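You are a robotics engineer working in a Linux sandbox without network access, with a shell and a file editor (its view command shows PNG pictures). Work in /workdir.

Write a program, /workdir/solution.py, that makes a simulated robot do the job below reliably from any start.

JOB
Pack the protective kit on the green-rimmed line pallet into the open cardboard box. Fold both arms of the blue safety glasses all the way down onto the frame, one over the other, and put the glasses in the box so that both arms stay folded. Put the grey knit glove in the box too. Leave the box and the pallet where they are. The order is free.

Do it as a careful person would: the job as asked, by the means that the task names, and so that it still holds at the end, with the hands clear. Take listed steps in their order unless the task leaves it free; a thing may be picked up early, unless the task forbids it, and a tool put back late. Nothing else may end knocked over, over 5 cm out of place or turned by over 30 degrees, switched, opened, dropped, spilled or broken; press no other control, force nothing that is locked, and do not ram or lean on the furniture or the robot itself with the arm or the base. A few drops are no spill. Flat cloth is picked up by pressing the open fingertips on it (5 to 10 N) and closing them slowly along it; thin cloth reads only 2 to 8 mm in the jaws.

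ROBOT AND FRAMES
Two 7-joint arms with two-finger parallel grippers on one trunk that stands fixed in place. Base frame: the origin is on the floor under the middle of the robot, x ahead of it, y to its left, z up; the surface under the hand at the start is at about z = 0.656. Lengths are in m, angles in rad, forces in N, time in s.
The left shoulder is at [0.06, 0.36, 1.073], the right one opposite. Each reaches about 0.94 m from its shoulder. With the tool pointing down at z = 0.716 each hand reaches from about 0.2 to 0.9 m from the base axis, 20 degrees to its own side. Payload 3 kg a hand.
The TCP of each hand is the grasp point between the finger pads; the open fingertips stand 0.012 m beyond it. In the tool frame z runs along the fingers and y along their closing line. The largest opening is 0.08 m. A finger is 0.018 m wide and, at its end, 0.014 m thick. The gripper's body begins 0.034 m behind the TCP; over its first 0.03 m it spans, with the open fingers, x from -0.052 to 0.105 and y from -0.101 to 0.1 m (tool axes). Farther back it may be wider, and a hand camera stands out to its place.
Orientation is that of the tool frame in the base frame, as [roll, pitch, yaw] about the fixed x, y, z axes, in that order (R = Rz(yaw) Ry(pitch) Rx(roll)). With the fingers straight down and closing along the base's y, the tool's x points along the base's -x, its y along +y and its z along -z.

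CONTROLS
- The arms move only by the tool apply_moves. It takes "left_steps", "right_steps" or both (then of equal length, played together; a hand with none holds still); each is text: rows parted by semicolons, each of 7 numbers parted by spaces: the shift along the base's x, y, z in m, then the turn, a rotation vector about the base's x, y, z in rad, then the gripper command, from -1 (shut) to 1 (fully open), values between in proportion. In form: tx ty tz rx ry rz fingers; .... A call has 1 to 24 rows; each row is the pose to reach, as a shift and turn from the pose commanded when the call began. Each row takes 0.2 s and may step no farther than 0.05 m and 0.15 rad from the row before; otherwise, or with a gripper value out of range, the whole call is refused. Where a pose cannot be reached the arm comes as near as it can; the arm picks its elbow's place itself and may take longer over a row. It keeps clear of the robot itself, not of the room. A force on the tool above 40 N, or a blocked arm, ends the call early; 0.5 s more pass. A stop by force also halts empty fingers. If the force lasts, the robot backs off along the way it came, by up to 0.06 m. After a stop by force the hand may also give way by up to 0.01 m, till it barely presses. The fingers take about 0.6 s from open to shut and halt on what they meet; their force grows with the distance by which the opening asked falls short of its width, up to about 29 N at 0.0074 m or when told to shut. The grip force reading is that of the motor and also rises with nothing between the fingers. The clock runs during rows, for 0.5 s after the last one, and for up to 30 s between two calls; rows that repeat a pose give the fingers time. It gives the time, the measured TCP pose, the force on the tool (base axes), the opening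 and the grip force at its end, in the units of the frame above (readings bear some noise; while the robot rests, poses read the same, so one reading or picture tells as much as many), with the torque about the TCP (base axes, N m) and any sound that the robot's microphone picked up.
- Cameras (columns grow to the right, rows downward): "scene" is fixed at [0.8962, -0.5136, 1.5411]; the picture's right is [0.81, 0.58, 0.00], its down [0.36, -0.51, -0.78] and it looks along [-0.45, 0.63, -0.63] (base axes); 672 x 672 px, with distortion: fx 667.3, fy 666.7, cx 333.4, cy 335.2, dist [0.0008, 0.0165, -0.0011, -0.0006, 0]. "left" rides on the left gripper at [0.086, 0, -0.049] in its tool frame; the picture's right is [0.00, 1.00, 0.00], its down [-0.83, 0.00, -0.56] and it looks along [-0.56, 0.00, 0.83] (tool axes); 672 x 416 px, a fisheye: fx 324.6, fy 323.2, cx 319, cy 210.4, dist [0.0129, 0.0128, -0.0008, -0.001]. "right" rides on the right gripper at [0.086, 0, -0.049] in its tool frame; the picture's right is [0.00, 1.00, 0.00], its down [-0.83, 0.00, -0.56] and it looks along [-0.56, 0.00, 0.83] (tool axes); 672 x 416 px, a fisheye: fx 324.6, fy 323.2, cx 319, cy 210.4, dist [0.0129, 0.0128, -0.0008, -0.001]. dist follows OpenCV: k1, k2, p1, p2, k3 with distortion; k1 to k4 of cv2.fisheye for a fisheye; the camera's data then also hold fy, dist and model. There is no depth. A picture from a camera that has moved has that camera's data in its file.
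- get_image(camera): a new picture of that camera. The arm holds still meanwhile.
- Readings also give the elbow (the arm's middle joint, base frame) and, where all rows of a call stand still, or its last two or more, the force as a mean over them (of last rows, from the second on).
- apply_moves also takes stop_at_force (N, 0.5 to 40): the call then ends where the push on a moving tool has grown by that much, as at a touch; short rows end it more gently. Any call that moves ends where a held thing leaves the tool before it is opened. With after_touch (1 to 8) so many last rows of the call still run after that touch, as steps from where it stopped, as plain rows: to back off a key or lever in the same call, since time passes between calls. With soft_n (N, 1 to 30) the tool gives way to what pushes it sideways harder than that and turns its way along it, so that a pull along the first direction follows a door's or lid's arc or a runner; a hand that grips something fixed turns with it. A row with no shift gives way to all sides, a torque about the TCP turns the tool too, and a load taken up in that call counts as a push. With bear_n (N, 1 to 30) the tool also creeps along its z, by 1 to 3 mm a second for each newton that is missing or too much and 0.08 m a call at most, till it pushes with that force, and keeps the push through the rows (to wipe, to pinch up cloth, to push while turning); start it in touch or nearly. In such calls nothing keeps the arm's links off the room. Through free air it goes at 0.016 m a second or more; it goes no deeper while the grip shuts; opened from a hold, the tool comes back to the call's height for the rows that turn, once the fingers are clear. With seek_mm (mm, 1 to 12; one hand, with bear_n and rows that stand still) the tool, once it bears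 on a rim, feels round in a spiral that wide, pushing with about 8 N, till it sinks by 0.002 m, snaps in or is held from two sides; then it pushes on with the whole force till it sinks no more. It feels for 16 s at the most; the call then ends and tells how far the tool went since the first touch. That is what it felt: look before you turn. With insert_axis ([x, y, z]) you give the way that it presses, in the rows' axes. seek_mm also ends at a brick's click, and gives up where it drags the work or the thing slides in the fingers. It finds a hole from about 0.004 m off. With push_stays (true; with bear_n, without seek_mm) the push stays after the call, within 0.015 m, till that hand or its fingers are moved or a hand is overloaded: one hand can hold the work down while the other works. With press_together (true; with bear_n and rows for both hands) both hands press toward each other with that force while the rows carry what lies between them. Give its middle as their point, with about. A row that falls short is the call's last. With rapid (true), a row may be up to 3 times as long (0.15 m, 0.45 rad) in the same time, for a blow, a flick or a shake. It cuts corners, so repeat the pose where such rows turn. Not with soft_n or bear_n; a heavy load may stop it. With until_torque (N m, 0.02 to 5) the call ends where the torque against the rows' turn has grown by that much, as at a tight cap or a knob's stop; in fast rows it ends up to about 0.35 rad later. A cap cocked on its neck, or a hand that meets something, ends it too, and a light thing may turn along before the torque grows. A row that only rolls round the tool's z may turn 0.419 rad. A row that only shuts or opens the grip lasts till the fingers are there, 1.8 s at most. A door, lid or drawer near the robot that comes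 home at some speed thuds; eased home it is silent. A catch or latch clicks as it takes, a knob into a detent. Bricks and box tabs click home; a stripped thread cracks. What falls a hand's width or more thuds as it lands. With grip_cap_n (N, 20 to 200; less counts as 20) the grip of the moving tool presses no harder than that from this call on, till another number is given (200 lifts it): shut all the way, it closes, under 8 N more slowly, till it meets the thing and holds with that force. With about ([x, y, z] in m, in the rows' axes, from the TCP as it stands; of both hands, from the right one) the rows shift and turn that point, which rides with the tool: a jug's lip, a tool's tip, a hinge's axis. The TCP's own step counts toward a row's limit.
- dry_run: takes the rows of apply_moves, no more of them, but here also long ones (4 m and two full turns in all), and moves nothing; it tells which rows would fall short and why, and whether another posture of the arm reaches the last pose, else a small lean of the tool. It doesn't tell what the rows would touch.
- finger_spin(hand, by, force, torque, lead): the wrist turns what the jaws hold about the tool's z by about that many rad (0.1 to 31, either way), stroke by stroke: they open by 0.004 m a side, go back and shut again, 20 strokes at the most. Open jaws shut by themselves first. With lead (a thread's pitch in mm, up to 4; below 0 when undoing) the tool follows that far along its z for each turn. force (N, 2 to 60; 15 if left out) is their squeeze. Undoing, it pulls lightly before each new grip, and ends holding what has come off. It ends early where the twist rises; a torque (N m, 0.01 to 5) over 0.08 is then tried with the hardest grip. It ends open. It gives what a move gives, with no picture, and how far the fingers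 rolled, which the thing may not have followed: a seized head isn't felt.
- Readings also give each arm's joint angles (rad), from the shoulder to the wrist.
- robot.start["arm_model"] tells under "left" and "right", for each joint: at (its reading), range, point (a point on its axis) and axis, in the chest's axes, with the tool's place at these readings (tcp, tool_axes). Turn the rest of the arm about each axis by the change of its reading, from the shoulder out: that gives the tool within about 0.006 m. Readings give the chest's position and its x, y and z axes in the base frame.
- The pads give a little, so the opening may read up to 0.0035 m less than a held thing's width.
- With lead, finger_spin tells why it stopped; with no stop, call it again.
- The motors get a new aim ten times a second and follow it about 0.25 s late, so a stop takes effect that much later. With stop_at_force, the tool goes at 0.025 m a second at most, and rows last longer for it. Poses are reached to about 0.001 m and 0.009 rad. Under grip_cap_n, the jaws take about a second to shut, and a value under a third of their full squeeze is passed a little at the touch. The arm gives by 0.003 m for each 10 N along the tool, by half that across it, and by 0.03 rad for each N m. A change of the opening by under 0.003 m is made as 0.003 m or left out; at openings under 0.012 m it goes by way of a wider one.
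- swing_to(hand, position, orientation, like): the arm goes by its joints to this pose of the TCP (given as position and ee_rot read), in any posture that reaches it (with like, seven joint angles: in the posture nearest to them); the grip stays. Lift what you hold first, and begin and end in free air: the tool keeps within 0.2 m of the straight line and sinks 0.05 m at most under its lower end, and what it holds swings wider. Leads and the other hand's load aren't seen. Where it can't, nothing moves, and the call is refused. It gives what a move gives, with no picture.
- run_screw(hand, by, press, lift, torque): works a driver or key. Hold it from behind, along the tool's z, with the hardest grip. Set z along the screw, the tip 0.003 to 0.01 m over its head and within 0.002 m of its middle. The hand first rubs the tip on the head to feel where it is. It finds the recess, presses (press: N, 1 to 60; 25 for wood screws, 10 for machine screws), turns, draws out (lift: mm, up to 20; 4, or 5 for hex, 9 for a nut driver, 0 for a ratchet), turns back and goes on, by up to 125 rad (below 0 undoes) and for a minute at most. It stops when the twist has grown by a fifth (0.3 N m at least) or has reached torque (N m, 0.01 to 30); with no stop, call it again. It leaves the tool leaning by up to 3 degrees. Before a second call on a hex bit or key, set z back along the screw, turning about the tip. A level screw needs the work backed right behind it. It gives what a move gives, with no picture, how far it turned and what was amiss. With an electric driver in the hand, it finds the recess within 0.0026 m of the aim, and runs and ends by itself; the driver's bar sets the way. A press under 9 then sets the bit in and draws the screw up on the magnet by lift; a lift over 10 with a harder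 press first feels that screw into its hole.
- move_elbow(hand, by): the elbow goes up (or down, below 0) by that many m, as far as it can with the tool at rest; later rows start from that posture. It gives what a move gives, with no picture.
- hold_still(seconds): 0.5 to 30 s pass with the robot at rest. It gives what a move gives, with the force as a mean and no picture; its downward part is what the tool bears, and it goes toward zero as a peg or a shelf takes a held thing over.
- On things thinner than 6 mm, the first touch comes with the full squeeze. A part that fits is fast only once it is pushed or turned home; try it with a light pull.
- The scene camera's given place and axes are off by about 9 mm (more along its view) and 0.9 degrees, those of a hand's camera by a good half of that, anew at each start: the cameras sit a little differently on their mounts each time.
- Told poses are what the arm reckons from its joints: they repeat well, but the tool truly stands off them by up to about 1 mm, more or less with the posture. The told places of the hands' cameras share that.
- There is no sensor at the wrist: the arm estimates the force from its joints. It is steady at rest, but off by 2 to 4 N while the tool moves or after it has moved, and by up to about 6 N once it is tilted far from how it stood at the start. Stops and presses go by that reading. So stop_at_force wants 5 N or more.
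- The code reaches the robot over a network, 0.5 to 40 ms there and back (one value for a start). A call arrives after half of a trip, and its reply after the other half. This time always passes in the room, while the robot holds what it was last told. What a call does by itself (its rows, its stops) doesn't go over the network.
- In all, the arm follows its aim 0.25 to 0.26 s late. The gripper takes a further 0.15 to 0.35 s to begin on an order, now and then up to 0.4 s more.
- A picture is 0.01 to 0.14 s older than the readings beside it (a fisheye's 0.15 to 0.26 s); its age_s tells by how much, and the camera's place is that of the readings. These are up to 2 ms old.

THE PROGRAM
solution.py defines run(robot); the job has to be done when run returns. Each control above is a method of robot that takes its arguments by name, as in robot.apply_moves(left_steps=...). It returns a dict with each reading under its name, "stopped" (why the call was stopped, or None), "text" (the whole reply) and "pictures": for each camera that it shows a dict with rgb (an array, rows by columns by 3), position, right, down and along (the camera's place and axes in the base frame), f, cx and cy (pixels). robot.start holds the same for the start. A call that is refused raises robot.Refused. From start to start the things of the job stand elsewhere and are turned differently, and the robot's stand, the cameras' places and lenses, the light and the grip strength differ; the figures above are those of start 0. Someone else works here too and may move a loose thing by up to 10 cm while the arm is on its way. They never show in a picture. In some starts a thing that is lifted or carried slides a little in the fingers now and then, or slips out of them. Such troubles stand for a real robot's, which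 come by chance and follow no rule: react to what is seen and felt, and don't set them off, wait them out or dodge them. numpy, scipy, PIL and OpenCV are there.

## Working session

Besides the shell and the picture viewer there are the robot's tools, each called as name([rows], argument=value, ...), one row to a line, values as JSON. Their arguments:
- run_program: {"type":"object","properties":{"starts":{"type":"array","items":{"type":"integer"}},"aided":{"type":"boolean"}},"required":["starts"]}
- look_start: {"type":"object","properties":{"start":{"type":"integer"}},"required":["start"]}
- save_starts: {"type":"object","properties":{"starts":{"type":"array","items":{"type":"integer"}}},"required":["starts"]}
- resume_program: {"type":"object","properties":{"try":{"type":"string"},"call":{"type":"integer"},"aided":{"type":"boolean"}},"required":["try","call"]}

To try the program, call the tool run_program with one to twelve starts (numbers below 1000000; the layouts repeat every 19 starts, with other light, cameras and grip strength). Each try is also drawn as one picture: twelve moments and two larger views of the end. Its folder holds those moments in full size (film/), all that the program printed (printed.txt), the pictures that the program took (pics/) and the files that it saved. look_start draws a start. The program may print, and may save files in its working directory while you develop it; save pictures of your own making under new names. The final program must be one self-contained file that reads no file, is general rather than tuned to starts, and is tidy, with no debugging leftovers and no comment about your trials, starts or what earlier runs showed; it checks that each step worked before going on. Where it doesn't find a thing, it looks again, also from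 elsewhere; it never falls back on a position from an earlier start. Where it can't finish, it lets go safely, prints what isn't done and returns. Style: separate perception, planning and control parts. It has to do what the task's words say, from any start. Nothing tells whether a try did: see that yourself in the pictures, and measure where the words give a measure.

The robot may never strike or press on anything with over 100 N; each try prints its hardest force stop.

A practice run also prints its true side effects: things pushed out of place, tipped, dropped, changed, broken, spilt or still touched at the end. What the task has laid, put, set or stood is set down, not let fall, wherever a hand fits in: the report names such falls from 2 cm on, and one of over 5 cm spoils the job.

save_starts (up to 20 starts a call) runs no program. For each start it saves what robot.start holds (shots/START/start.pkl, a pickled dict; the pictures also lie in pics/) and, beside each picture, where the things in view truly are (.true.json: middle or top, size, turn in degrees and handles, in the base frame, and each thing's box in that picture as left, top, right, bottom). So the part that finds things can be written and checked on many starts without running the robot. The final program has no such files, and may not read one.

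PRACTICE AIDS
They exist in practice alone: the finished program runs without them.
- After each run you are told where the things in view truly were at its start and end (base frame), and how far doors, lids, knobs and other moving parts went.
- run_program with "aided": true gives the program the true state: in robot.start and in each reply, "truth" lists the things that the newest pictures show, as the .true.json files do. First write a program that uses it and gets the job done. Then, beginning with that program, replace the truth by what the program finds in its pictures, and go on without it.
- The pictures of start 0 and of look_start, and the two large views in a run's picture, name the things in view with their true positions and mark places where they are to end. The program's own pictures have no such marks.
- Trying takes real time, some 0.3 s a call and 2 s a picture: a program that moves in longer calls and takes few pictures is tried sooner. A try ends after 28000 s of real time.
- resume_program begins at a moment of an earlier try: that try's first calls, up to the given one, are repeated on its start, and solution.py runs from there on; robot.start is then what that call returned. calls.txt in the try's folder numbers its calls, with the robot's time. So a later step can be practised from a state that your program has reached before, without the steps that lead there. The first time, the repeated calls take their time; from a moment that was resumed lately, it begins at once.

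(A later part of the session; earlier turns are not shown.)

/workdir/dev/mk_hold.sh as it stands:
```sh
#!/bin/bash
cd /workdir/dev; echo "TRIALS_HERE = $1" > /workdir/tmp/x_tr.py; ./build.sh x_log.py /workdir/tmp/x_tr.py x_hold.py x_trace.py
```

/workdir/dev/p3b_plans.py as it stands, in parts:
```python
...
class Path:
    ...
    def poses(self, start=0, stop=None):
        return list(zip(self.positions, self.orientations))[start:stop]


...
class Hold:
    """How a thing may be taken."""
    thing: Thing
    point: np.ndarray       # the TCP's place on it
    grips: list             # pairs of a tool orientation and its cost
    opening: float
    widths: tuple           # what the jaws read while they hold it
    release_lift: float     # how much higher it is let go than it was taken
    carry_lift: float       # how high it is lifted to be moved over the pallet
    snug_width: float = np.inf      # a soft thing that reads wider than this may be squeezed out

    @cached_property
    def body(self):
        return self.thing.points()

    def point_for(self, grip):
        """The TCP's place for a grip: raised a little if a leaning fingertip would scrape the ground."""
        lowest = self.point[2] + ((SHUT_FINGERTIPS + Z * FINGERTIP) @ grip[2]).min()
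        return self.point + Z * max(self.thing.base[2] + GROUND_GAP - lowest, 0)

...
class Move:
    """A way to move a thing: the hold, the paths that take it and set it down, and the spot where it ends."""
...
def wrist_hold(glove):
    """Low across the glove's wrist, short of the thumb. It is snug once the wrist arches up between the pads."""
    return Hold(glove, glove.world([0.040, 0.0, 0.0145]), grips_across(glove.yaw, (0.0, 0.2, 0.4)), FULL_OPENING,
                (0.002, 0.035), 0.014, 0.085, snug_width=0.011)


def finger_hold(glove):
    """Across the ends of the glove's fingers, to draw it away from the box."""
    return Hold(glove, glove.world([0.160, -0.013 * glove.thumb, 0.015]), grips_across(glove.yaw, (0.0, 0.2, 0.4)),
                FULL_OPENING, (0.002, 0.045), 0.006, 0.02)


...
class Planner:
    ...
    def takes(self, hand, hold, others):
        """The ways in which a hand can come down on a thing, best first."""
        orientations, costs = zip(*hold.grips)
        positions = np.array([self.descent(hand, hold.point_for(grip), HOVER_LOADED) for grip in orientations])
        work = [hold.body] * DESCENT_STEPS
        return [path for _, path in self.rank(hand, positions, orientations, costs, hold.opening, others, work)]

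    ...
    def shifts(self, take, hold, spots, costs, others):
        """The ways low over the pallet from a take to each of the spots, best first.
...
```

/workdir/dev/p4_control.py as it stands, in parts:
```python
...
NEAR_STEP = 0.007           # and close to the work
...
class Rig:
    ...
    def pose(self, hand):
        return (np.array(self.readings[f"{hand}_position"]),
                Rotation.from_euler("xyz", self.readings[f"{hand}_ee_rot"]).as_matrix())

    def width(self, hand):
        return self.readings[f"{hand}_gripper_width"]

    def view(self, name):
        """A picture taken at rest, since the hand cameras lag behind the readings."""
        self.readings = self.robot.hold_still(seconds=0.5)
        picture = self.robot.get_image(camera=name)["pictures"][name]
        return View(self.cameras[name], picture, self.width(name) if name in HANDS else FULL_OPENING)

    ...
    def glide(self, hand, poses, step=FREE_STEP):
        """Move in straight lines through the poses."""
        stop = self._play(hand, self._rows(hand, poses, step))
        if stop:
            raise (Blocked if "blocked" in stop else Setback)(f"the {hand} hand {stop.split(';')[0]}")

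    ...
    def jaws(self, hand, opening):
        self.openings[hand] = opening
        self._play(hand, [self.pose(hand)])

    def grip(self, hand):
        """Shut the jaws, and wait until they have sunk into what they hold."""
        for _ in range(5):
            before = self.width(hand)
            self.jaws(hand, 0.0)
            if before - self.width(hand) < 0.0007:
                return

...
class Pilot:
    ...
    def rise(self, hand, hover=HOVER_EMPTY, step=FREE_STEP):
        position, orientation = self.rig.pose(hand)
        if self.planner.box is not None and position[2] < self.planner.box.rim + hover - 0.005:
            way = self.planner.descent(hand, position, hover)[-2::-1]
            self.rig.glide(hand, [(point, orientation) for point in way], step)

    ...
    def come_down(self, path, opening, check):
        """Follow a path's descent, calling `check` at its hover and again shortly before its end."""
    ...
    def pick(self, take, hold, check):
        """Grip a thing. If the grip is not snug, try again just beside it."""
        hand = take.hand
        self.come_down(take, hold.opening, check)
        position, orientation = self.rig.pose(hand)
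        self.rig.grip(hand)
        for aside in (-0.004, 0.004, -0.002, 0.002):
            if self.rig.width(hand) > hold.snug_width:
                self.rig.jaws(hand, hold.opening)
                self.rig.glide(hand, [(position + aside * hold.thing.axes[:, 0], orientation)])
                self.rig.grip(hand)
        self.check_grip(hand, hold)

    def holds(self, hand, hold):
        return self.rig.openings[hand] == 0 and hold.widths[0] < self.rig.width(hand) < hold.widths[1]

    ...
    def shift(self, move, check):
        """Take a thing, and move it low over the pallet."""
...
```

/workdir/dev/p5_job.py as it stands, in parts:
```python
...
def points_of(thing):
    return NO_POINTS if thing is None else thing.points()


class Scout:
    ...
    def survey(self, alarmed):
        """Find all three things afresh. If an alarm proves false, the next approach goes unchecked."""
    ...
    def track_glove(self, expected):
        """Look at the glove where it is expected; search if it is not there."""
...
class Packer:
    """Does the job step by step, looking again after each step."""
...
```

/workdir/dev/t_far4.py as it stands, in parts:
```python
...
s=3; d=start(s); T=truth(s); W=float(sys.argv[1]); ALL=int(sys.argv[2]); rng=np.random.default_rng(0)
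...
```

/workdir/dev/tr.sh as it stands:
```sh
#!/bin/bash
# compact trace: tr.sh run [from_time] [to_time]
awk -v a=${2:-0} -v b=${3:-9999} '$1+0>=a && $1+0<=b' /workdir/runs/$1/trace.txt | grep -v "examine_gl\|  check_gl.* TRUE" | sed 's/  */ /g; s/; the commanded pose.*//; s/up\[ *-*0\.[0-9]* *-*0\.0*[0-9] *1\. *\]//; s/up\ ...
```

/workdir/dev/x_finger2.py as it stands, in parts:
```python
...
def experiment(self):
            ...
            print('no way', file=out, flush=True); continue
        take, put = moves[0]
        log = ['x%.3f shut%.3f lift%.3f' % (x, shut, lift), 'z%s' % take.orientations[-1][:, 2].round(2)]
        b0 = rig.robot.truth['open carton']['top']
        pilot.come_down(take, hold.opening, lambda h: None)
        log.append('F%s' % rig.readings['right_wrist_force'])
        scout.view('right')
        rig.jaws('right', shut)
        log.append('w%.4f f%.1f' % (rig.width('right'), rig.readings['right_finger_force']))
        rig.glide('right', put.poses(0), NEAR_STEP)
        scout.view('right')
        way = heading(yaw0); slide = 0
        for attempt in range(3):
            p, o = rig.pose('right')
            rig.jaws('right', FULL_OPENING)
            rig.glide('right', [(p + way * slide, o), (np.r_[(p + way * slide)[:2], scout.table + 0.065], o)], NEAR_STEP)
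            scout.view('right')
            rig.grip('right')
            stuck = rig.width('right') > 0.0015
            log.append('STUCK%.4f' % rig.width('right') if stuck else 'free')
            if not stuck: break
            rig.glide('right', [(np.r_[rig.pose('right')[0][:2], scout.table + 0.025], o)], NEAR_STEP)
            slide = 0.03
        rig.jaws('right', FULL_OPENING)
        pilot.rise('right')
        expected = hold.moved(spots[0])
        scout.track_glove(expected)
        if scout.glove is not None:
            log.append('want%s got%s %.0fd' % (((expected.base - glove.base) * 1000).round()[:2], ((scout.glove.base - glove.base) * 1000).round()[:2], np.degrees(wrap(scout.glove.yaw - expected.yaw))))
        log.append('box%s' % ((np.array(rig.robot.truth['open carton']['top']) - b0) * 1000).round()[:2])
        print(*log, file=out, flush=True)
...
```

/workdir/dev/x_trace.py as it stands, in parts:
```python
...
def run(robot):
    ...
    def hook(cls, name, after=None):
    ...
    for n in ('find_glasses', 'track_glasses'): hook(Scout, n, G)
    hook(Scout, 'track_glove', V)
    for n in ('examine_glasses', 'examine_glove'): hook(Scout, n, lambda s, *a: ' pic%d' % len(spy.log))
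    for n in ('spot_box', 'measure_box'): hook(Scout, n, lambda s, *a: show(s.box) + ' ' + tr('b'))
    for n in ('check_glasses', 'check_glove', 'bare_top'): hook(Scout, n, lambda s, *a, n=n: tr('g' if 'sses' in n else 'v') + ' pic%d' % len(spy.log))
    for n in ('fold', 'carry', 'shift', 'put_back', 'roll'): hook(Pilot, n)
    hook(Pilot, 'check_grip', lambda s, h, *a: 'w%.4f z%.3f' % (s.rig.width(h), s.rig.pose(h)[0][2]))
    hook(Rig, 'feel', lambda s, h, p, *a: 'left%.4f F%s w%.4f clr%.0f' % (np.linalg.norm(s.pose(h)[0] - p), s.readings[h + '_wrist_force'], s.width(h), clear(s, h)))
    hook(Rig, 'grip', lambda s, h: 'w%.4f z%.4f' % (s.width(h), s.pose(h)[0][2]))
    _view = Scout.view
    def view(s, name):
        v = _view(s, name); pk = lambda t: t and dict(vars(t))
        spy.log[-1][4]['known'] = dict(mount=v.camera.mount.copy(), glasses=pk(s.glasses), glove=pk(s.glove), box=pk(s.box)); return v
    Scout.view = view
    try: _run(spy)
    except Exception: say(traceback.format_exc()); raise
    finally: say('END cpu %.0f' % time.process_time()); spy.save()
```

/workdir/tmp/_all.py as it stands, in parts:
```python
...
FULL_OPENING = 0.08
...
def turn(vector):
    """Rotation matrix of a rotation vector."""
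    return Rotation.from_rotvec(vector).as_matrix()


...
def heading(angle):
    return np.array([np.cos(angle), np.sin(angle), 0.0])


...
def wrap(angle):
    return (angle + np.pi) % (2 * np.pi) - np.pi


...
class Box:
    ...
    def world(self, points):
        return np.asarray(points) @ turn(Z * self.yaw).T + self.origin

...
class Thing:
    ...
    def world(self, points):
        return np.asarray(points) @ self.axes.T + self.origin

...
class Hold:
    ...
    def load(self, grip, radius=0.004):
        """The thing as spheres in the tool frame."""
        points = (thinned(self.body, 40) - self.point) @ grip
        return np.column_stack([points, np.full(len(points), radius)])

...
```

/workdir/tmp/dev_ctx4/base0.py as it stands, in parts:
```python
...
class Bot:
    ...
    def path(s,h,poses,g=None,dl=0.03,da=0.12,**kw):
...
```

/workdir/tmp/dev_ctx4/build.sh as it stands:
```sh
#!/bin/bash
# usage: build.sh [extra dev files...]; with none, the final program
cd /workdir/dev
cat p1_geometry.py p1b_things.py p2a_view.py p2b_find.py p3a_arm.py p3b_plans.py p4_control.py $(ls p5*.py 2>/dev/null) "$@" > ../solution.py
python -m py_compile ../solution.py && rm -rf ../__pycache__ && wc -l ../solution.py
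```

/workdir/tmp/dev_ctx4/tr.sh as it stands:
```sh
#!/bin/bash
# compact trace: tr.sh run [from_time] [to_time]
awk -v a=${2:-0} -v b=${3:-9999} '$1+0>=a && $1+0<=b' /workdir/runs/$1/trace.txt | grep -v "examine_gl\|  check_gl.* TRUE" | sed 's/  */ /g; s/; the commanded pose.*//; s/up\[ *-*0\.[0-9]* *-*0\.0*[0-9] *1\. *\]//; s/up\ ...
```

View /tmp/m.png

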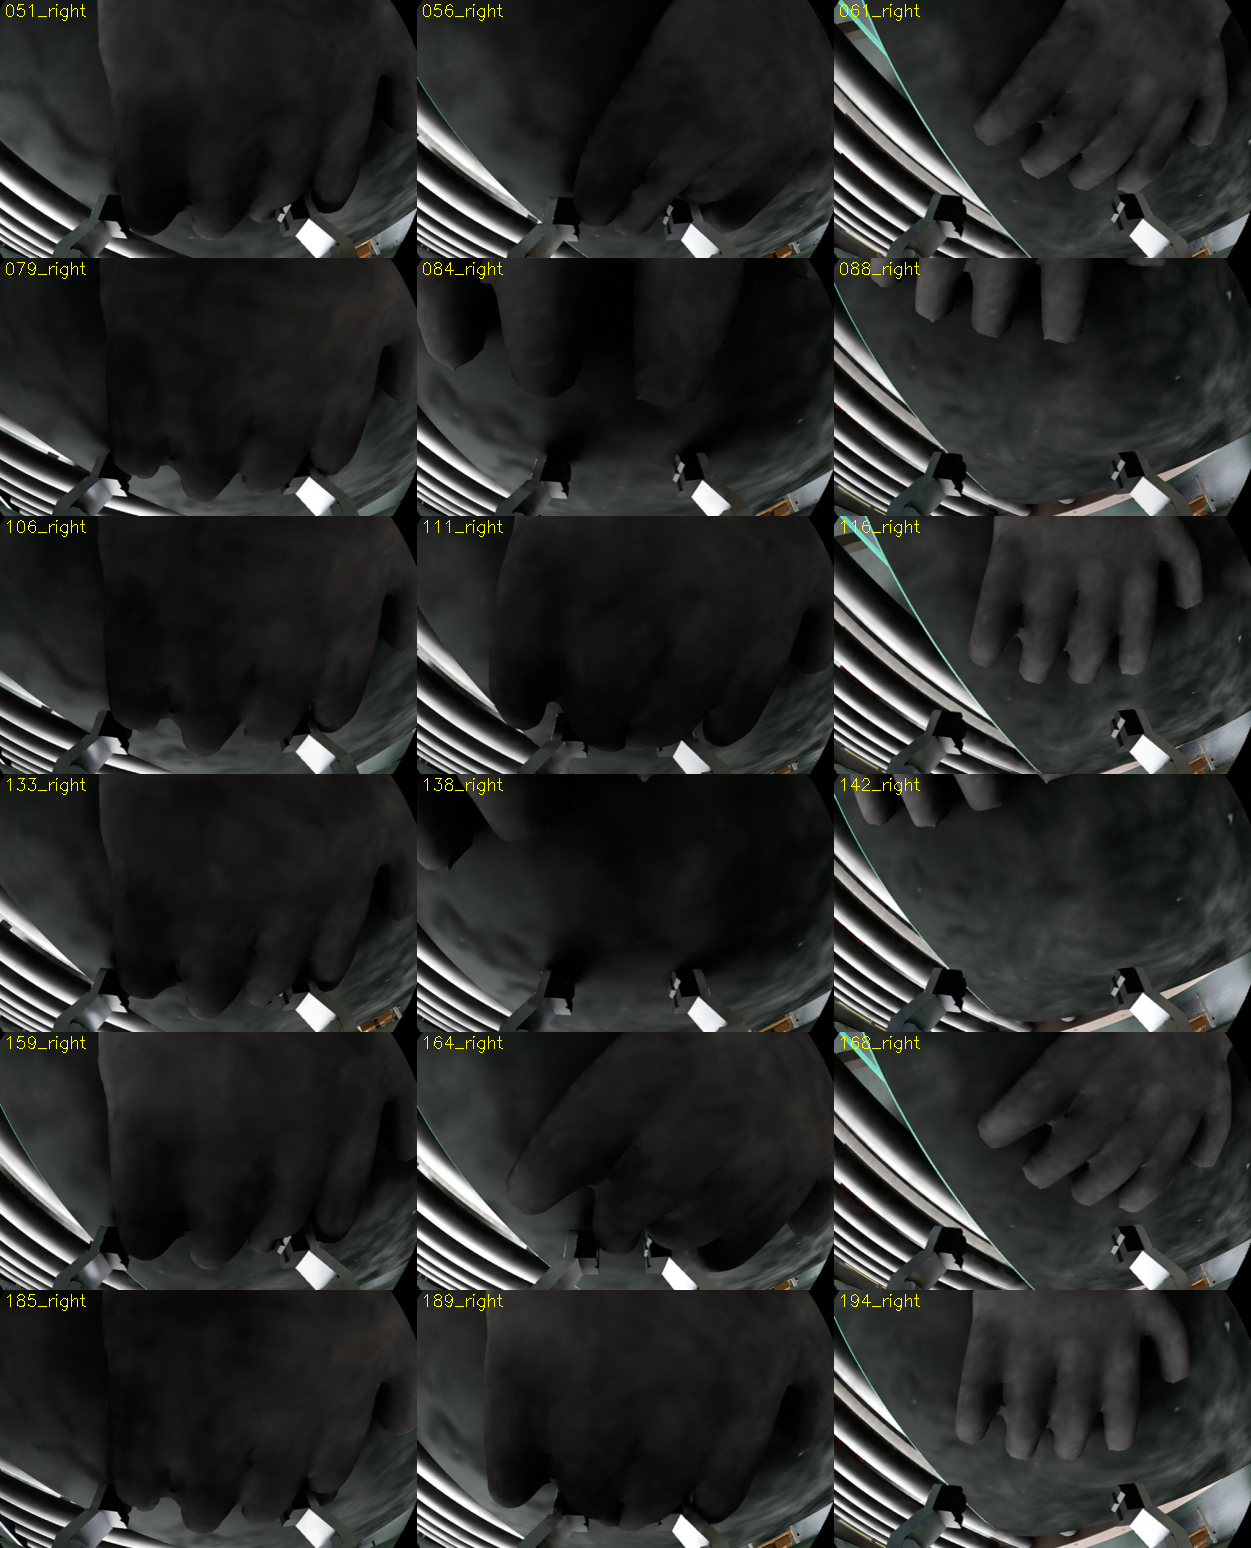

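```bash
cd /workdir && dev/tr.sh 043_start7 45 | cut -c1-200 | head -70; python - <<'EOF'
import pickle,numpy as np
L=pickle.load(open('/workdir/runs/043_start7/log.pkl','rb'))
for i,(tag,cam,pic,truth,r) in enumerate(L):
    if i<7: continue
    c=[t for t in truth or [] if t['name']=='open carton']
    print(i,tag,r['clock'],np.round(r['right_position'],4),r['right_wrist_force'],r['right_gripper_width'],c and (c[0]['top'],c[0]['yaw']))
EOF
```

```text
 52.2 #35 track_glove V[ 0.612 -0.148 0.72 ] y-40 t1 mid[ 0.681 -0.199 0.72 ] TRUE [0.688, -0.203, 0.733] pic8
 61.2 #39 feel False left0.0028 F[0.3, -0.5, 3.7] w0.0799 clr91
 62.9 #40 feel False left0.0029 F[0.3, 1.4, 6.9] w0.0799 clr91
 78.5 #52 grip w0.0000 z0.7720
 86.3 #58 track_glove off68mm/-24d V[ 0.558 -0.098 0.72 ] y-64 t1 mid[ 0.599 -0.173 0.72 ] TRUE [0.604, -0.181, 0.733] pic12
 96.0 #62 feel False left0.0010 F[0.8, -1.0, 4.0] w0.0799 clr119
 97.3 #63 feel False left0.0008 F[0.2, -0.5, 6.0] w0.0799 clr119
113.3 #75 grip w0.0000 z0.7845
121.3 #81 track_glove off66mm/-23d V[ 0.571 -0.096 0.72 ] y-63 t1 mid[ 0.614 -0.17 0.72 ] TRUE [0.62, -0.178, 0.733] pic16
130.7 #85 feel False left0.0009 F[-0.7, -0.5, 3.4] w0.0799 clr114
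132.1 #86 feel False left0.0015 F[-1.6, 0.2, 5.7] w0.0799 clr114
145.7 #98 grip w0.0000 z0.7847
153.8 #104 track_glove off16mm/-5d V[ 0.519 -0.134 0.72 ] y-46 t1 mid[ 0.582 -0.191 0.72 ] TRUE [0.589, -0.197, 0.733] pic20
162.9 #108 feel False left0.0026 F[1.5, -1.3, 5.4] w0.0799 clr113
164.6 #109 feel False left0.0012 F[0.1, -0.8, 9.0] w0.0799 clr112
173.9 #116 STOP stopped in row 1 (right hand): the force on the tool passed its limit at 40 N (the readings are from after the stop)
179.6 #121 grip w0.0000 z0.7845
187.5 #127 track_glove off124mm/6d V[ 0.488 -0.151 0.72 ] y-34 t1 mid[ 0.561 -0.194 0.72 ] TRUE [0.571, -0.198, 0.733] pic24
196.4 #131 feel False left0.0018 F[-0.7, -0.3, 3.1] w0.0799 clr109
198.0 #132 feel False left0.0025 F[-0.4, 1.0, 5.9] w0.0799 clr108
212.7 #144 grip w0.0000 z0.7755
220.6 #150 track_glove off85mm/-29d V[ 0.567 -0.083 0.72 ] y-69 t1 mid[ 0.602 -0.161 0.72 ] TRUE [0.606, -0.172, 0.733] pic28
230.2 #154 feel False left0.0014 F[-1.9, -0.7, 6.3] w0.0799 clr106
231.8 #155 feel False left0.0015 F[-4.0, -1.2, 8.6] w0.0799 clr107
248.7 #167 grip w0.0000 z0.7850
256.9 #173 track_glove off7mm/-5d V[ 0.611 -0.141 0.72 ] y-45 t1 mid[ 0.675 -0.198 0.72 ] TRUE [0.682, -0.203, 0.733] pic32
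265.9 #177 feel False left0.0010 F[1.7, -1.2, 3.8] w0.0799 clr103
267.2 #178 feel False left0.0012 F[2.6, -0.3, 5.0] w0.0799 clr104
283.5 #190 grip w0.0000 z0.7750
291.4 #196 track_glove off89mm/-31d V[ 0.577 -0.087 0.72 ] y-71 t1 mid[ 0.609 -0.166 0.72 ] TRUE [0.612, -0.175, 0.733] pic36
301.0 #200 feel False left0.0017 F[-1.0, -0.5, 5.8] w0.0799 clr107
302.5 #201 feel False left0.0014 F[-2.7, -1.0, 9.4] w0.0799 clr107
318.1 #213 grip w0.0000 z0.7848
326.0 #219 track_glove off75mm/-13d V[ 0.548 -0.108 0.72 ] y-53 t1 mid[ 0.604 -0.173 0.72 ] TRUE [0.612, -0.18, 0.733] pic40
328.6 #220 END cpu 11
7 examine_glove 52.2 [ 0.6716 -0.1704  1.0346] [0.5, -0.6, -0.1] 0.0799 ([0.592, 0.152, 0.726], -90.0)
8  63.9 [ 0.7334 -0.2653  0.7374] [0.5, 1.6, 6.9] 0.0799 ([0.592, 0.152, 0.726], -90.0)
9  70.3 [ 0.6343 -0.2685  0.7387] [5.7, -3.8, 13.3] 0.0439 ([0.649, 0.175, 0.726], -110.0)
10  76.2 [ 0.6259 -0.2662  0.772 ] [-0.3, -1.5, 0.5] 0.0796 ([0.654, 0.174, 0.726], -112.0)
11 examine_glove 86.3 [ 0.5432 -0.2094  1.0351] [0.0, -0.3, -0.6] 0.0799 ([0.654, 0.174, 0.726], -112.0)
12  98.3 [ 0.6185 -0.2548  0.7354] [0.0, -0.6, 5.9] 0.0799 ([0.654, 0.174, 0.726], -112.0)
13  106.1 [ 0.7316 -0.266   0.7339] [-0.9, -0.5, 0.5] 0.0551 ([0.654, 0.174, 0.726], -112.0)
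14  110.6 [ 0.7314 -0.2657  0.7845] [0.1, -0.1, -0.9] 0.0799 ([0.654, 0.174, 0.726], -112.0)
15 examine_glove 121.3 [ 0.6431 -0.2096  1.0353] [-0.8, 0.0, -0.4] 0.0799 ([0.654, 0.174, 0.726], -112.0)
16  133.1 [ 0.6375 -0.2553  0.7362] [-1.7, 0.0, 5.6] 0.0799 ([0.654, 0.174, 0.726], -112.0)
17  138.5 [ 0.6344 -0.2677  0.7334] [0.1, 0.1, 0.0] 0.0349 ([0.654, 0.174, 0.726], -112.0)
18  143.4 [ 0.6343 -0.2683  0.7847] [-1.2, 0.0, -1.4] 0.0799 ([0.654, 0.174, 0.726], -112.0)
19 examine_glove 153.8 [ 0.5429 -0.2095  1.0347] [1.2, 0.3, -0.2] 0.0799 ([0.654, 0.174, 0.726], -112.0)
20  165.6 [ 0.6246 -0.2601  0.7359] [0.0, -0.7, 9.0] 0.0799 ([0.654, 0.174, 0.726], -112.0)
21  172.9 [ 0.7269 -0.2642  0.7325] [-1.8, -0.8, 2.0] 0.0511 ([0.654, 0.175, 0.726], -111.0)
22  177.3 [ 0.727  -0.2643  0.7845] [0.6, -1.3, -0.1] 0.0799 ([0.653, 0.175, 0.726], -111.0)
23 examine_glove 187.5 [ 0.6426 -0.2092  1.0345] [-0.2, -1.8, 1.6] 0.0799 ([0.653, 0.175, 0.726], -111.0)
24  199.0 [ 0.625 -0.257  0.737] [-0.3, 1.2, 5.8] 0.0799 ([0.653, 0.175, 0.726], -111.0)
25  204.1 [ 0.6341 -0.2692  0.737 ] [0.4, -0.4, 10.5] 0.0234 ([0.653, 0.173, 0.726], -111.0)
26  210.2 [ 0.6312 -0.2692  0.7755] [0.7, -1.3, 0.6] 0.0796 ([0.653, 0.173, 0.726], -111.0)
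27 examine_glove 220.6 [ 0.5432 -0.2094  1.035 ] [-0.6, -0.7, -0.4] 0.0799 ([0.653, 0.173, 0.726], -111.0)
28  232.8 [ 0.6145 -0.2458  0.7361] [-4.1, -1.2, 8.4] 0.0799 ([0.653, 0.173, 0.726], -111.0)
29  241.5 [ 0.7318 -0.2657  0.733 ] [-0.4, -0.4, 2.7] 0.0342 ([0.653, 0.174, 0.726], -111.0)
30  246.2 [ 0.732  -0.2659  0.785 ] [0.2, -1.4, 0.5] 0.0799 ([0.653, 0.174, 0.726], -111.0)
31 examine_glove 256.9 [ 0.6431 -0.2095  1.0346] [-0.3, -0.8, 0.2] 0.0799 ([0.653, 0.174, 0.726], -111.0)
32  268.2 [ 0.726 -0.275  0.736] [2.6, -0.3, 4.8] 0.0799 ([0.653, 0.174, 0.726], -111.0)
33  275.5 [ 0.6413 -0.2741  0.739 ] [4.3, -4.2, 11.0] 0.0241 ([0.696, 0.177, 0.726], -126.0)
34  281.4 [ 0.6338 -0.2697  0.775 ] [0.1, 0.1, -0.1] 0.0799 ([0.697, 0.177, 0.726], -126.0)
35 examine_glove 291.4 [ 0.5428 -0.2096  1.0348] [0.4, -0.7, 0.7] 0.0799 ([0.697, 0.177, 0.726], -126.0)
36  303.6 [ 0.6166 -0.2464  0.7362] [-2.6, -1.1, 9.0] 0.0799 ([0.697, 0.177, 0.726], -126.0)
37  311.1 [ 0.7286 -0.2636  0.7326] [0.2, -0.6, 0.8] 0.0583 ([0.697, 0.177, 0.726], -126.0)
38  315.6 [ 0.7283 -0.2634  0.7848] [-0.5, -0.4, -0.2] 0.0799 ([0.697, 0.177, 0.726], -126.0)
39 examine_glove 326.0 [ 0.6422 -0.2096  1.0347] [0.7, 0.0, -0.2] 0.0799 ([0.697, 0.177, 0.726], -126.0)
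```

```bash
cd /workdir; cat runs/*/printed.txt | grep -h "Looking again" | sort | uniq -c | sort -rn | head -20; cat dev/common.py dev/t_lay.py dev/lib.py | head -120; sed -n 1,200p dev/p3a_arm.py
```

```text
     28 Looking again: the glasses have been moved.
     24 Looking again: the glove has been moved.
     12 Looking again: dropped on purpose.
     11 Looking again: let go on purpose.
      6 Looking again: the glove is not where it was.
      4 Looking again: tipped on purpose.
      4 Looking again: the right hand was stopped: stopped in row 21 (right hand): the arm was blocked; the commanded pose is now the measured one.
      3 Looking again: the left hand stopped in row 7 (left hand): the held thing left the tool.
      3 Looking again: the box is not where it was.
      2 Looking again: the right hand was stopped: stopped in row 22 (right hand): the arm was blocked (forearm on something outside); the commanded pose is now the measured one.
      2 Looking again: the right hand met something on its way down.
      2 Looking again: the right hand does not hold its thing.
      2 Looking again: the left hand stopped in row 6 (left hand): the held thing left the tool.
      2 Looking again: the left hand stopped in row 5 (left hand): the held thing left the tool.
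      2 Looking again: the glasses are not where they were.
      1 Looking again: the right hand was stopped: stopped in row 23 (right hand): the arm was blocked (forearm on something outside); the commanded pose is now the measured one.
      1 Looking again: the right hand was stopped: stopped in row 22 (right hand): the arm was blocked; the commanded pose is now the measured one.
      1 Looking again: the right hand was stopped: stopped in row 18 (right hand): the held thing left the tool; the commanded pose is now the measured one.
      1 Looking again: the right hand stopped in row 6 (right hand): the held thing left the tool.
      1 Looking again: the right hand stopped in row 24 (right hand): the held thing left the tool.
import pickle,json,sys,numpy as np,time
np.set_printoptions(suppress=True,precision=3,linewidth=200)
def start(s): return pickle.load(open(f'/workdir/shots/{s}/start.pkl','rb'))
def truth(s):
    T={}
    for c in ['left','right','scene']:
        for t in json.load(open(f'/workdir/shots/{s}/pics/000_{c}.true.json'))['things']: T[t['name']]=t
    return T
from common import *
from mont import mont
exec(''.join(open(f'dev/{f}.py').read() for f in('p1_geometry','p1b_things')))
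ims=[]
def px(p): return np.rint(np.column_stack([(0.55-p[:,1])*320,(1.05-p[:,0])*320])).astype(np.int32)
for s in range(19):
    T=truth(s); c=T['open carton']; B=Box(np.array([*c['top'][:2],0.72]),np.radians(c['yaw']))
    g=T['safety glasses']; G=Glasses(np.array([*g['centre'][:2],0.72]),turn(Z*np.radians(g['yaw'])))
    gl=Glove(np.r_[np.array(T['knit glove']['centre'][:2])+[-.0755,.0555],.72],turn(Z*np.radians(-38.5)))
    im=np.full((290,310,3),60,np.uint8)
    cv2.polylines(im,[px(B.corners(BOX_FLAPS,0)),px(B.corners(BOX_INNER,0))],True,(80,160,220),1)
    cv2.polylines(im,[px(gl.world(gl.outline()))],True,(200,200,200),1)
    cv2.polylines(im,[px(G.world(BROW))],False,(255,100,50),2); cv2.polylines(im,[px(G.world(LENS_EDGES[:12]))],False,(255,255,255),1)
    cv2.circle(im,tuple(px(G.world(HINGES))[0]),3,(0,0,255),-1)
    for y in(-.36,.36): cv2.circle(im,tuple(px(np.array([[.06,y,0]]))[0]),int(.71*320),(0,120,0),1)
    ims.append(im)
mont(ims,'tmp/lay.png',5)
from common import *
from mont import mont
import glob
_src=''.join(open(f).read() for f in sorted(glob.glob('/workdir/dev/p[1-5]*.py'),key=lambda f:f.split('/')[-1].replace('p1_','p1a')))
open('/workdir/tmp/_all.py','w').write(_src)
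exec(compile(_src,'/workdir/tmp/_all.py','exec'))
def load(run):
    d=glob.glob(f'/workdir/runs/{run}')[0]; L=pickle.load(open(d+'/log.pkl','rb'))
    S=pickle.load(open(d+'/start.pkl','rb')); C={n:Camera(p) for n,p in S['pictures'].items()}
    V=[]
    for tag,c,p,T,r in L:
        v=View(C[c],p,r.get(c+'_gripper_width',.08)); v.tag,v.name,v.T,v.r=tag,c,{t['name']:t for t in T or []},r; V.append(v)
        k=r.get('known')
        if k: v.camera=copy(v.camera); v.camera.mount=k['mount']; v.G,v.gl,v.B=[k[n] and c(**k[n]) for n,c in(('glasses',Glasses),('glove',Glove),('box',Box))]
    return S,C,V
def true_glasses(T):
    g=T['safety glasses']; return Glasses(np.array([*g['centre'][:2],g['centre'][2]-.02]),turn(Z*np.radians(g['yaw'])),np.radians([T.get(n,{'now':0})['now'] for n in('glasses left arm','glasses right arm')]))
def true_box(T):
    c=T['open carton']; return Box(np.array([*c['top'][:2],0.72]),np.radians(c['yaw']))
def draw(v,G=None,B=None,gl=None,pts=None,scale=1):
    im=cv2.resize(np.clip(v.rgb,0,255).astype(np.uint8)[...,::-1],None,fx=scale,fy=scale,interpolation=cv2.INTER_CUBIC)
    def dots(P,col):
        for x,y in v.project(P): cv2.circle(im,(int(round((x+.5)*scale-.5)),int(round((y+.5)*scale-.5))),1 if scale>1 else 0,col,-1)
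    if G is not None:
        for r in G.rods(): dots(resample(r,.004),(0,255,255))
        dots(G.world(LENS_EDGES),(0,255,0))
    if B is not None:
        for half,h in((BOX_RIM,BOX_HEIGHT),(BOX_FLAPS,BOX_FLAP_HEIGHT),(BOX_INNER,BOX_FLOOR)):
            c=B.corners(half,h); dots(resample(np.vstack([c,c[:1]]),.005),(0,0,255))
    if gl is not None: dots(gl.world(gl.outline()),(255,0,255))
    if pts is not None: dots(pts,(255,255,0))
    return im


# ======================================================================================
# Planning: the arm's kinematics and body, and the search for clear tool paths
# ======================================================================================

def hand_spheres():
    """Spheres (x, y, z, radius) in the tool frame that fill the gripper's body and flange."""
    spheres = [(0, y, -0.053, 0.020) for y in np.linspace(-0.083, 0.083, 9)]
    spheres += [(0, y, -0.076, 0.031) for y in np.linspace(-0.073, 0.073, 7)]
    spheres += [(-0.038, y, z, 0.017) for y in (-0.009, 0.009) for z in (-0.056, -0.078)]
    spheres += [(0.090, 0, -0.062, 0.027), (0.062, 0, -0.080, 0.015), (0.040, 0, -0.090, 0.015)]
    spheres += [(0, 0, -0.125, 0.047), (0, 0, -0.160, 0.047), (0, 0.07, -0.125, 0.030), (0, -0.07, -0.125, 0.030)]
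    return np.array(spheres)


def finger_spheres(opening):
    """Spheres in the tool frame that fill the fingers at this opening."""
    return np.array([(0, side * (opening / 2 + out), z, radius) for side in (-1, 1)
                     for out, z, radius in ((0.007, 0.003, 0.009), (0.010, -0.012, 0.011), (0.014, -0.027, 0.013))])


class ArmModel:
    """One arm's kinematics and bulk. All methods work on many postures at once."""

    def __init__(self, model, chest):
        self.zero = np.array(model["at"])
        self.limits = np.array(model["range"])
        self.points = np.array(model["point"]) + chest
        self.axes = unit(model["axis"])
        self.tcp = np.array(model["tcp"]) + chest
        self.tool_axes = Rotation.from_matrix(np.array(model["tool_axes"]).T).as_matrix()
        self.cross = np.array([np.cross(np.eye(3), axis) for axis in self.axes])
        self.shoulder = self.points[0]
        self.link_spheres = self._link_spheres()

    def _link_spheres(self):
        """Spheres that fill the elbow, forearm and wrist, as {joint: (x, y, z, radius) rows}."""
        elbow, wrist, down = self.points[3], self.points[4], self.tool_axes[:, 2]
        ahead = self.points[6] - wrist
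        ahead = unit(ahead - down * (ahead @ down))
        side = np.cross(down, ahead) * np.sign(self.shoulder[1])      # the arms are mirror images
        along = self.axes[4] * np.sign(self.axes[4] @ (wrist - elbow))
        forearm = [(0.055, 0.0, 0.058), (0.082, 0.0, 0.054), (0.088, 0.05, 0.042), (0.084, 0.09, 0.042),
                   (0.072, 0.13, 0.043), (0.045, 0.17, 0.048), (0.015, 0.21, 0.058), (0.0, 0.26, 0.062),
                   (0.0, 0.32, 0.065)]
        head = [(0.0, 0.0, 0.053), (0.045, 0.0, 0.053), (0.088, -0.035, 0.049), (0.088, 0.015, 0.049)]
        return {3: np.array([[*elbow, 0.09]]),
                4: np.array([[*(wrist + side * s - along * back), r] for s, back, r in forearm]),
                5: np.array([[*(wrist + ahead * a + down * d), r] for a, d, r in head])}

    def frames(self, joints):
        """Each link's rigid motion from the reference posture, as (rotations, shifts)."""
        rotation, shift, frames = np.eye(3)[None], np.zeros((1, 3)), []
        for point, cross, angle in zip(self.points, self.cross, (np.atleast_2d(joints) - self.zero).T):
            angle = angle[:, None, None]
            step = np.eye(3) + np.sin(angle) * cross + (1 - np.cos(angle)) * (cross @ cross)
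            shift = shift + (rotation @ (point - step @ point)[..., None])[..., 0]
            rotation = rotation @ step
            frames.append((rotation, shift))
        return frames

    def tool(self, frames):
        rotation, shift = frames[6]
        return rotation @ self.tcp + shift, rotation @ self.tool_axes

    def follow(self, joints, position, orientation, rounds=3, roll=None):
        """Move the joints to a tool pose by the least change, as the robot's controller does.

        With `roll`, the upper arm's roll joint is held at that angle instead.
        Returns the joints and how far the pose is missed.
        """
        joints = np.array(joints, float)
        if roll is not None:
            joints[:, 2] = roll
        for left in range(rounds, -1, -1):
            frames = self.frames(joints)
            tcp, axes = self.tool(frames)
            error = np.hstack([position - tcp, 0.2 * turn_between(axes, orientation)])
            if not left:
                return joints, np.linalg.norm(error, axis=1)
            spin = np.stack([r @ axis for (r, _), axis in zip(frames, self.axes)], axis=1)
            pivot = np.stack([r @ point + s for (r, s), point in zip(frames, self.points)], axis=1)
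            jacobian = np.concatenate([np.cross(spin, tcp[:, None] - pivot), 0.2 * spin], axis=2)
            if roll is not None:
                jacobian[:, 2] = 0
            normal = jacobian.transpose(0, 2, 1) @ jacobian + 2e-5 * np.eye(6)
            step = (jacobian @ np.linalg.solve(normal, error[..., None]))[..., 0]
            step *= np.minimum(1, 0.4 / (np.abs(step).max(axis=1, keepdims=True) + 1e-9))
            joints = np.clip(joints + step, *self.limits.T)

    def posture(self, position, orientation, roll=0.0):
        """The elbow-up posture, with an unflipped wrist, for each tool pose."""
        position, orientation = np.atleast_2d(position), np.reshape(orientation, (-1, 3, 3))
        seed = np.tile([0.0, 0.1, 0.0, 2.0, 0.0, 1.04, 0.0], (len(position), 1))
        seed[:, 0] = azimuth(position - self.shoulder) * np.sign(self.axes[0, 2])
        _, axes = self.tool(self.frames(seed))
        spin = turn_between(axes, orientation)[:, 2] * np.sign(self.axes[6, 2])
        middle = self.limits[6].mean()
        seed[:, 6] = np.clip(middle + wrap(spin - middle), *self.limits[6])
        return self.follow(seed, position, orientation, rounds=12, roll=roll)

    def slack(self, joints):
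        """Distance from the nearest joint limit, counting a stretched elbow as one."""
        to_limits = np.minimum(joints - self.limits[:, 0], self.limits[:, 1] - joints).min(axis=1)
        return np.minimum(to_limits, joints[:, 3] - 0.5)

    def body(self, joints, extra):
        """Centres and radii of the arm's spheres; `extra` adds spheres in the tool frame."""
        frames = self.frames(joints)
        tcp, axes = self.tool(frames)
        groups = [(spheres, *frames[joint]) for joint, spheres in self.link_spheres.items()]
        groups += [(HAND_SPHERES, axes, tcp), (extra, axes, tcp)]
        centres = [s[..., :3] @ rotation.transpose(0, 2, 1) + shift[:, None] for s, rotation, shift in groups]
        radii = [s[..., 3].reshape(-1, s.shape[-2])[0] for s, _, _ in groups]
        return np.concatenate(centres, axis=1), np.concatenate(radii)
```

```bash
cd /workdir && cat dev/ed.py; cat > /tmp/e1.py <<'EOF'
import sys; sys.path.insert(0,'/workdir/dev')
def sub(f,a,b):
    p='/workdir/dev/'+f; s=open(p).read(); assert s.count(a)==1,(f,a,s.count(a)); open(p,'w').write(s.replace(a,b))
sub('p3b_plans.py','''    snug_width: float = np.inf      # a soft thing that reads wider than this may be squeezed out
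''','''    snug_width: float = np.inf      # a soft thing that reads wider than this may be squeezed out
    closure: float = 0.0            # the opening that is asked for to hold it
''')
sub('p4_control.py','''    def grip(self, hand):
        """Shut the jaws, and wait until they have sunk into what they hold."""
        for _ in range(5):
            before = self.width(hand)
            self.jaws(hand, 0.0)
''','''    def grip(self, hand, closure):
        """Close the jaws, and wait until they have sunk into what they hold."""
        for _ in range(5):
            before = self.width(hand)
            self.jaws(hand, closure)
''')
sub('p4_control.py','''        self.rig.grip(hand)
        for aside''','''        self.rig.grip(hand, hold.closure)
        for aside''')
sub('p4_control.py','''                self.rig.grip(hand)
''','''                self.rig.grip(hand, hold.closure)
''')
sub('p4_control.py','self.rig.openings[hand] == 0 and','self.rig.openings[hand] == hold.closure and')
sub('x_trace.py',"hook(Rig, 'grip', lambda s, h:","hook(Rig, 'grip', lambda s, h, *a:")
EOF
python /tmp/e1.py
cat > dev/x_finger3.py <<'EOF'


# ---------------- dev only: two-fingertip experiment ----------------
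# x, y, z, opening, closure, spin, pull
VARIANTS = [(0.171, 0.003, 0.017, 0.056, 0.02, -0.3, 0.05), (0.171, 0.003, 0.017, 0.056, 0.012, 0.3, 0.05), (0.168, 0.003, 0.017, 0.056, 0.025, -0.3, 0.05),
            (0.171, -0.009, 0.018, 0.08, 0.025, -0.3, 0.05), (0.174, 0.003, 0.017, 0.056, 0.012, -0.3, 0.05), (0.171, -0.009, 0.018, 0.08, 0.018, 0.3, 0.05),
            (0.171, 0.003, 0.02, 0.056, 0.018, -0.5, 0.03), (0.168, 0.003, 0.017, 0.056, 0.018, 0.0, 0.07)]
def experiment(self):
    scout, rig, pl, pilot = self.scout, self.rig, self.planner, self.pilot
    out = open('exp.txt', 'w')
    scout.survey(False)
    home = scout.glove.base + [-0.07, 0.02, 0]; yaw0 = scout.glove.yaw
    others = points_of(scout.glasses)
    def way(hold, spot):
        moves = [Move(hold, t, s, spot) for t in pl.takes('right', hold, others)[:3] for _, s in pl.shifts(t, hold, spot[None], [0.0], others)]
        return moves[0] if moves else None
    for k, (x, y, z, opening, closure, spin, pull) in enumerate(VARIANTS):
        log = ['x%.3f y%.3f z%.3f open%.3f shut%.3f spin%.1f' % (x, y, z, opening, closure, spin)]
        try:
            if np.linalg.norm(scout.glove.base - home) > 0.02:
                move = way(wrist_hold(scout.glove), np.r_[home, wrap(yaw0 - scout.glove.yaw)])
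                if move is not None:
                    pilot.shift(move, lambda h: None); scout.track_glove(move.result)
            glove = scout.glove
            hold = replace(finger_hold(glove), point=glove.world([x, y * glove.thumb, z]), release_lift=0.012, carry_lift=0.02, opening=opening, closure=closure)
            pivot = glove.world([0.04, 0, 0])
            move = way(hold, np.r_[pivot + turn(Z * spin) @ (glove.base - pivot) + pull * heading(glove.yaw + spin), spin])
            if move is None:
                print('no way', file=out, flush=True); continue
            b0 = rig.robot.truth['open carton']['top']
            pilot.come_down(move.take, hold.opening, lambda h: None)
            log.append('F%s' % rig.readings['right_wrist_force'][2])
            scout.view('right')
            rig.grip('right', closure)
            log.append('w%.4f f%.1f F%s' % (rig.width('right'), rig.readings['right_finger_force'], rig.readings['right_wrist_force'][2]))
            rig.glide('right', move.put.poses(0), NEAR_STEP)
            scout.view('right')
            for attempt in range(3):
                p, o = rig.pose('right')
                rig.jaws('right', opening); log.append('F%s' % rig.readings['right_wrist_force'][2])
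                rig.glide('right', [(p + 0.04 * Z, o)], NEAR_STEP)
                scout.view('right')
                rig.grip('right', 0.0)
                stuck = rig.width('right') > 0.0015
                log.append('STUCK%.4f' % rig.width('right') if stuck else 'free')
                if not stuck: break
                rig.glide('right', [(p, o)], NEAR_STEP)
            rig.jaws('right', FULL_OPENING)
            pilot.rise('right')
            expected = move.result
            scout.track_glove(expected)
            log.append('want%s got%s %.0fd' % (((expected.base - glove.base) * 1000).round()[:2], ((scout.glove.base - glove.base) * 1000).round()[:2], np.degrees(wrap(scout.glove.yaw - expected.yaw))))
            log.append('box%s' % ((np.array(rig.robot.truth['open carton']['top']) - b0) * 1000).round()[:2])
        except Setback as e:
            log.append(str(e)); rig.jaws('right', FULL_OPENING); pilot.rise('right'); scout.track_glove(scout.glove)
        print(*log, file=out, flush=True)
Packer.work = experiment
EOF
dev/build.sh x_finger3.py x_log.py x_trace.py
```

```text
def sub(f,a,b,n=1):
    f='/workdir/dev/'+f; s=open(f).read(); assert s.count(a)==n,(f,a,s.count(a)); open(f,'w').write(s.replace(a,b))
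def between(f,a,b,new):
    f='/workdir/dev/'+f; s=open(f).read(); i=s.index(a); j=s.index(b,i) if b else len(s); open(f,'w').write(s[:i]+new+s[j:])
2034 ../solution.py
```

run_program(starts=[7], aided=true)

```text
start 7: the program ran to its end; ended at 652 s after 410 calls; force stops 0; side effects: none; picture: runs/044_start7/film.png
truly, at the start (base frame, m): glasses left arm middle [0.382, -0.173, 0.82], turned to 0.0 degrees (shut 0.0, open 88.0); glasses right arm middle [0.278, -0.073, 0.82], turned to 0.0 degrees (shut 0.0, open 88.0); safety glasses middle [0.341, -0.113, 0.74], turned 133.0 degrees; open carton top [0.592, 0.152, 0.726], turned -90.0 degrees; knit glove middle [0.688, -0.203, 0.733]; open cardboard box middle [0.589, 0.15, 0.84], turned -90.0 degrees
truly, at the end (base frame, m): glasses left arm middle [0.382, -0.173, 0.82], turned to 0.0 degrees (shut 0.0, open 88.0); glasses right arm middle [0.278, -0.073, 0.82], turned to 0.0 degrees (shut 0.0, open 88.0); safety glasses middle [0.341, -0.113, 0.74], turned 133.0 degrees; open carton top [0.592, 0.152, 0.726], turned -90.0 degrees; knit glove middle [0.663, -0.232, 0.733]; open cardboard box middle [0.589, 0.15, 0.84], turned -90.0 degrees; second core drill carriage lock middle [0.554, 0.808, 1.094], turned to 0.0 degrees (shut 0.0, open 180.0)
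truly, parts that move: glasses left arm turns from 0 (shut) to 88 (open) degrees: 0 at the start, 0 to 0 on the way, 0 at the end; glasses right arm turns from 0 (shut) to 88 (open) degrees: 0 at the start, 0 to 0 on the way, 0 at the end; second core drill carriage lock turns from 0 (shut) to 180 (open) degrees: 0 at the start, 0 to 0 on the way, 0 at the end; first pallet turntable turns from 0 (shut) to 360 (open) degrees: 0 at the start, 0 to 0 on the way, 0 at the end; conveyor roller turns from 0 (shut) to 360 (open) degrees: 0 at the start, 0 to 0 on the way, 0 at the end; conveyor roller turns from 0 (shut) to 360 (open) degrees: 0 at the start, 0 to 0 on the way, 0 at the end; conveyor roller turns from 0 (shut) to 360 (open) degrees: 0 at the start, 0 to 0 on the way, 0 at the end; conveyor roller turns from 0 (shut) to 360 (open) degrees: 0 at the start, 0 to 0 on the way, 0 at the end
Not done: the glasses are not seen to be folded; the glasses are not seen in the box; the glove is not seen in the box.
```

```bash
cd /workdir && cat runs/044_start7/exp.txt; grep STOP runs/044_start7/trace.txt | cut -c1-150
```

```text
x0.171 y0.003 z0.017 open0.056 shut0.020 spin-0.3 F4.4 w0.0202 f1.6 F-0.3 F0.7 free want[ 20. -51.] got[ 17. -50.] 0d box[0. 0.]
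x0.171 y0.003 z0.017 open0.056 shut0.012 spin0.3 F4.1 w0.0126 f3.6 F0.0 F0.1 free want[52. -7.] got[49. -5.] -3d box[0. 0.]
x0.168 y0.003 z0.017 open0.056 shut0.025 spin-0.3 F4.9 w0.0252 f1.2 F0.8 F1.3 STUCK0.0054 F0.8 free want[ 23. -50.] got[ 17. -50.] 0d box[0. 0.]
x0.171 y-0.009 z0.018 open0.080 shut0.025 spin-0.3 F5.0 w0.0230 f1.3 F3.8 F0.9 free want[ 20. -51.] got[ 16. -49.] -3d box[0. 0.]
x0.174 y0.003 z0.017 open0.056 shut0.012 spin-0.3 F2.7 w0.0115 f4.1 F1.0 F1.1 free want[ 19. -52.] got[ 19. -51.] -1d box[0. 0.]
x0.171 y-0.009 z0.018 open0.080 shut0.018 spin0.3 F2.7 w0.0162 f3.0 F2.5 F1.3 free want[52. -8.] got[48. -5.] -4d box[0. 0.]
x0.171 y0.003 z0.020 open0.056 shut0.018 spin-0.5 F3.5 w0.0176 f2.3 F0.6 F0.5 free want[ -5. -43.] got[-10. -42.] 2d box[0. 0.]
x0.168 y0.003 z0.017 open0.056 shut0.018 spin0.0 F6.6 w0.0184 f2.7 F2.1 F-0.3 STUCK0.0047 F1.0 free want[ 53. -45.] got[ 46. -48.] 2d box[0. 0.]
182.5 #111  STOP stopped in row 1 (right hand): the held thing left the tool; the commanded pose is now the measured one 
418.1 #262  STOP stopped in row 1 (right hand): the held thing left the tool; the commanded pose is now the measured one 
```

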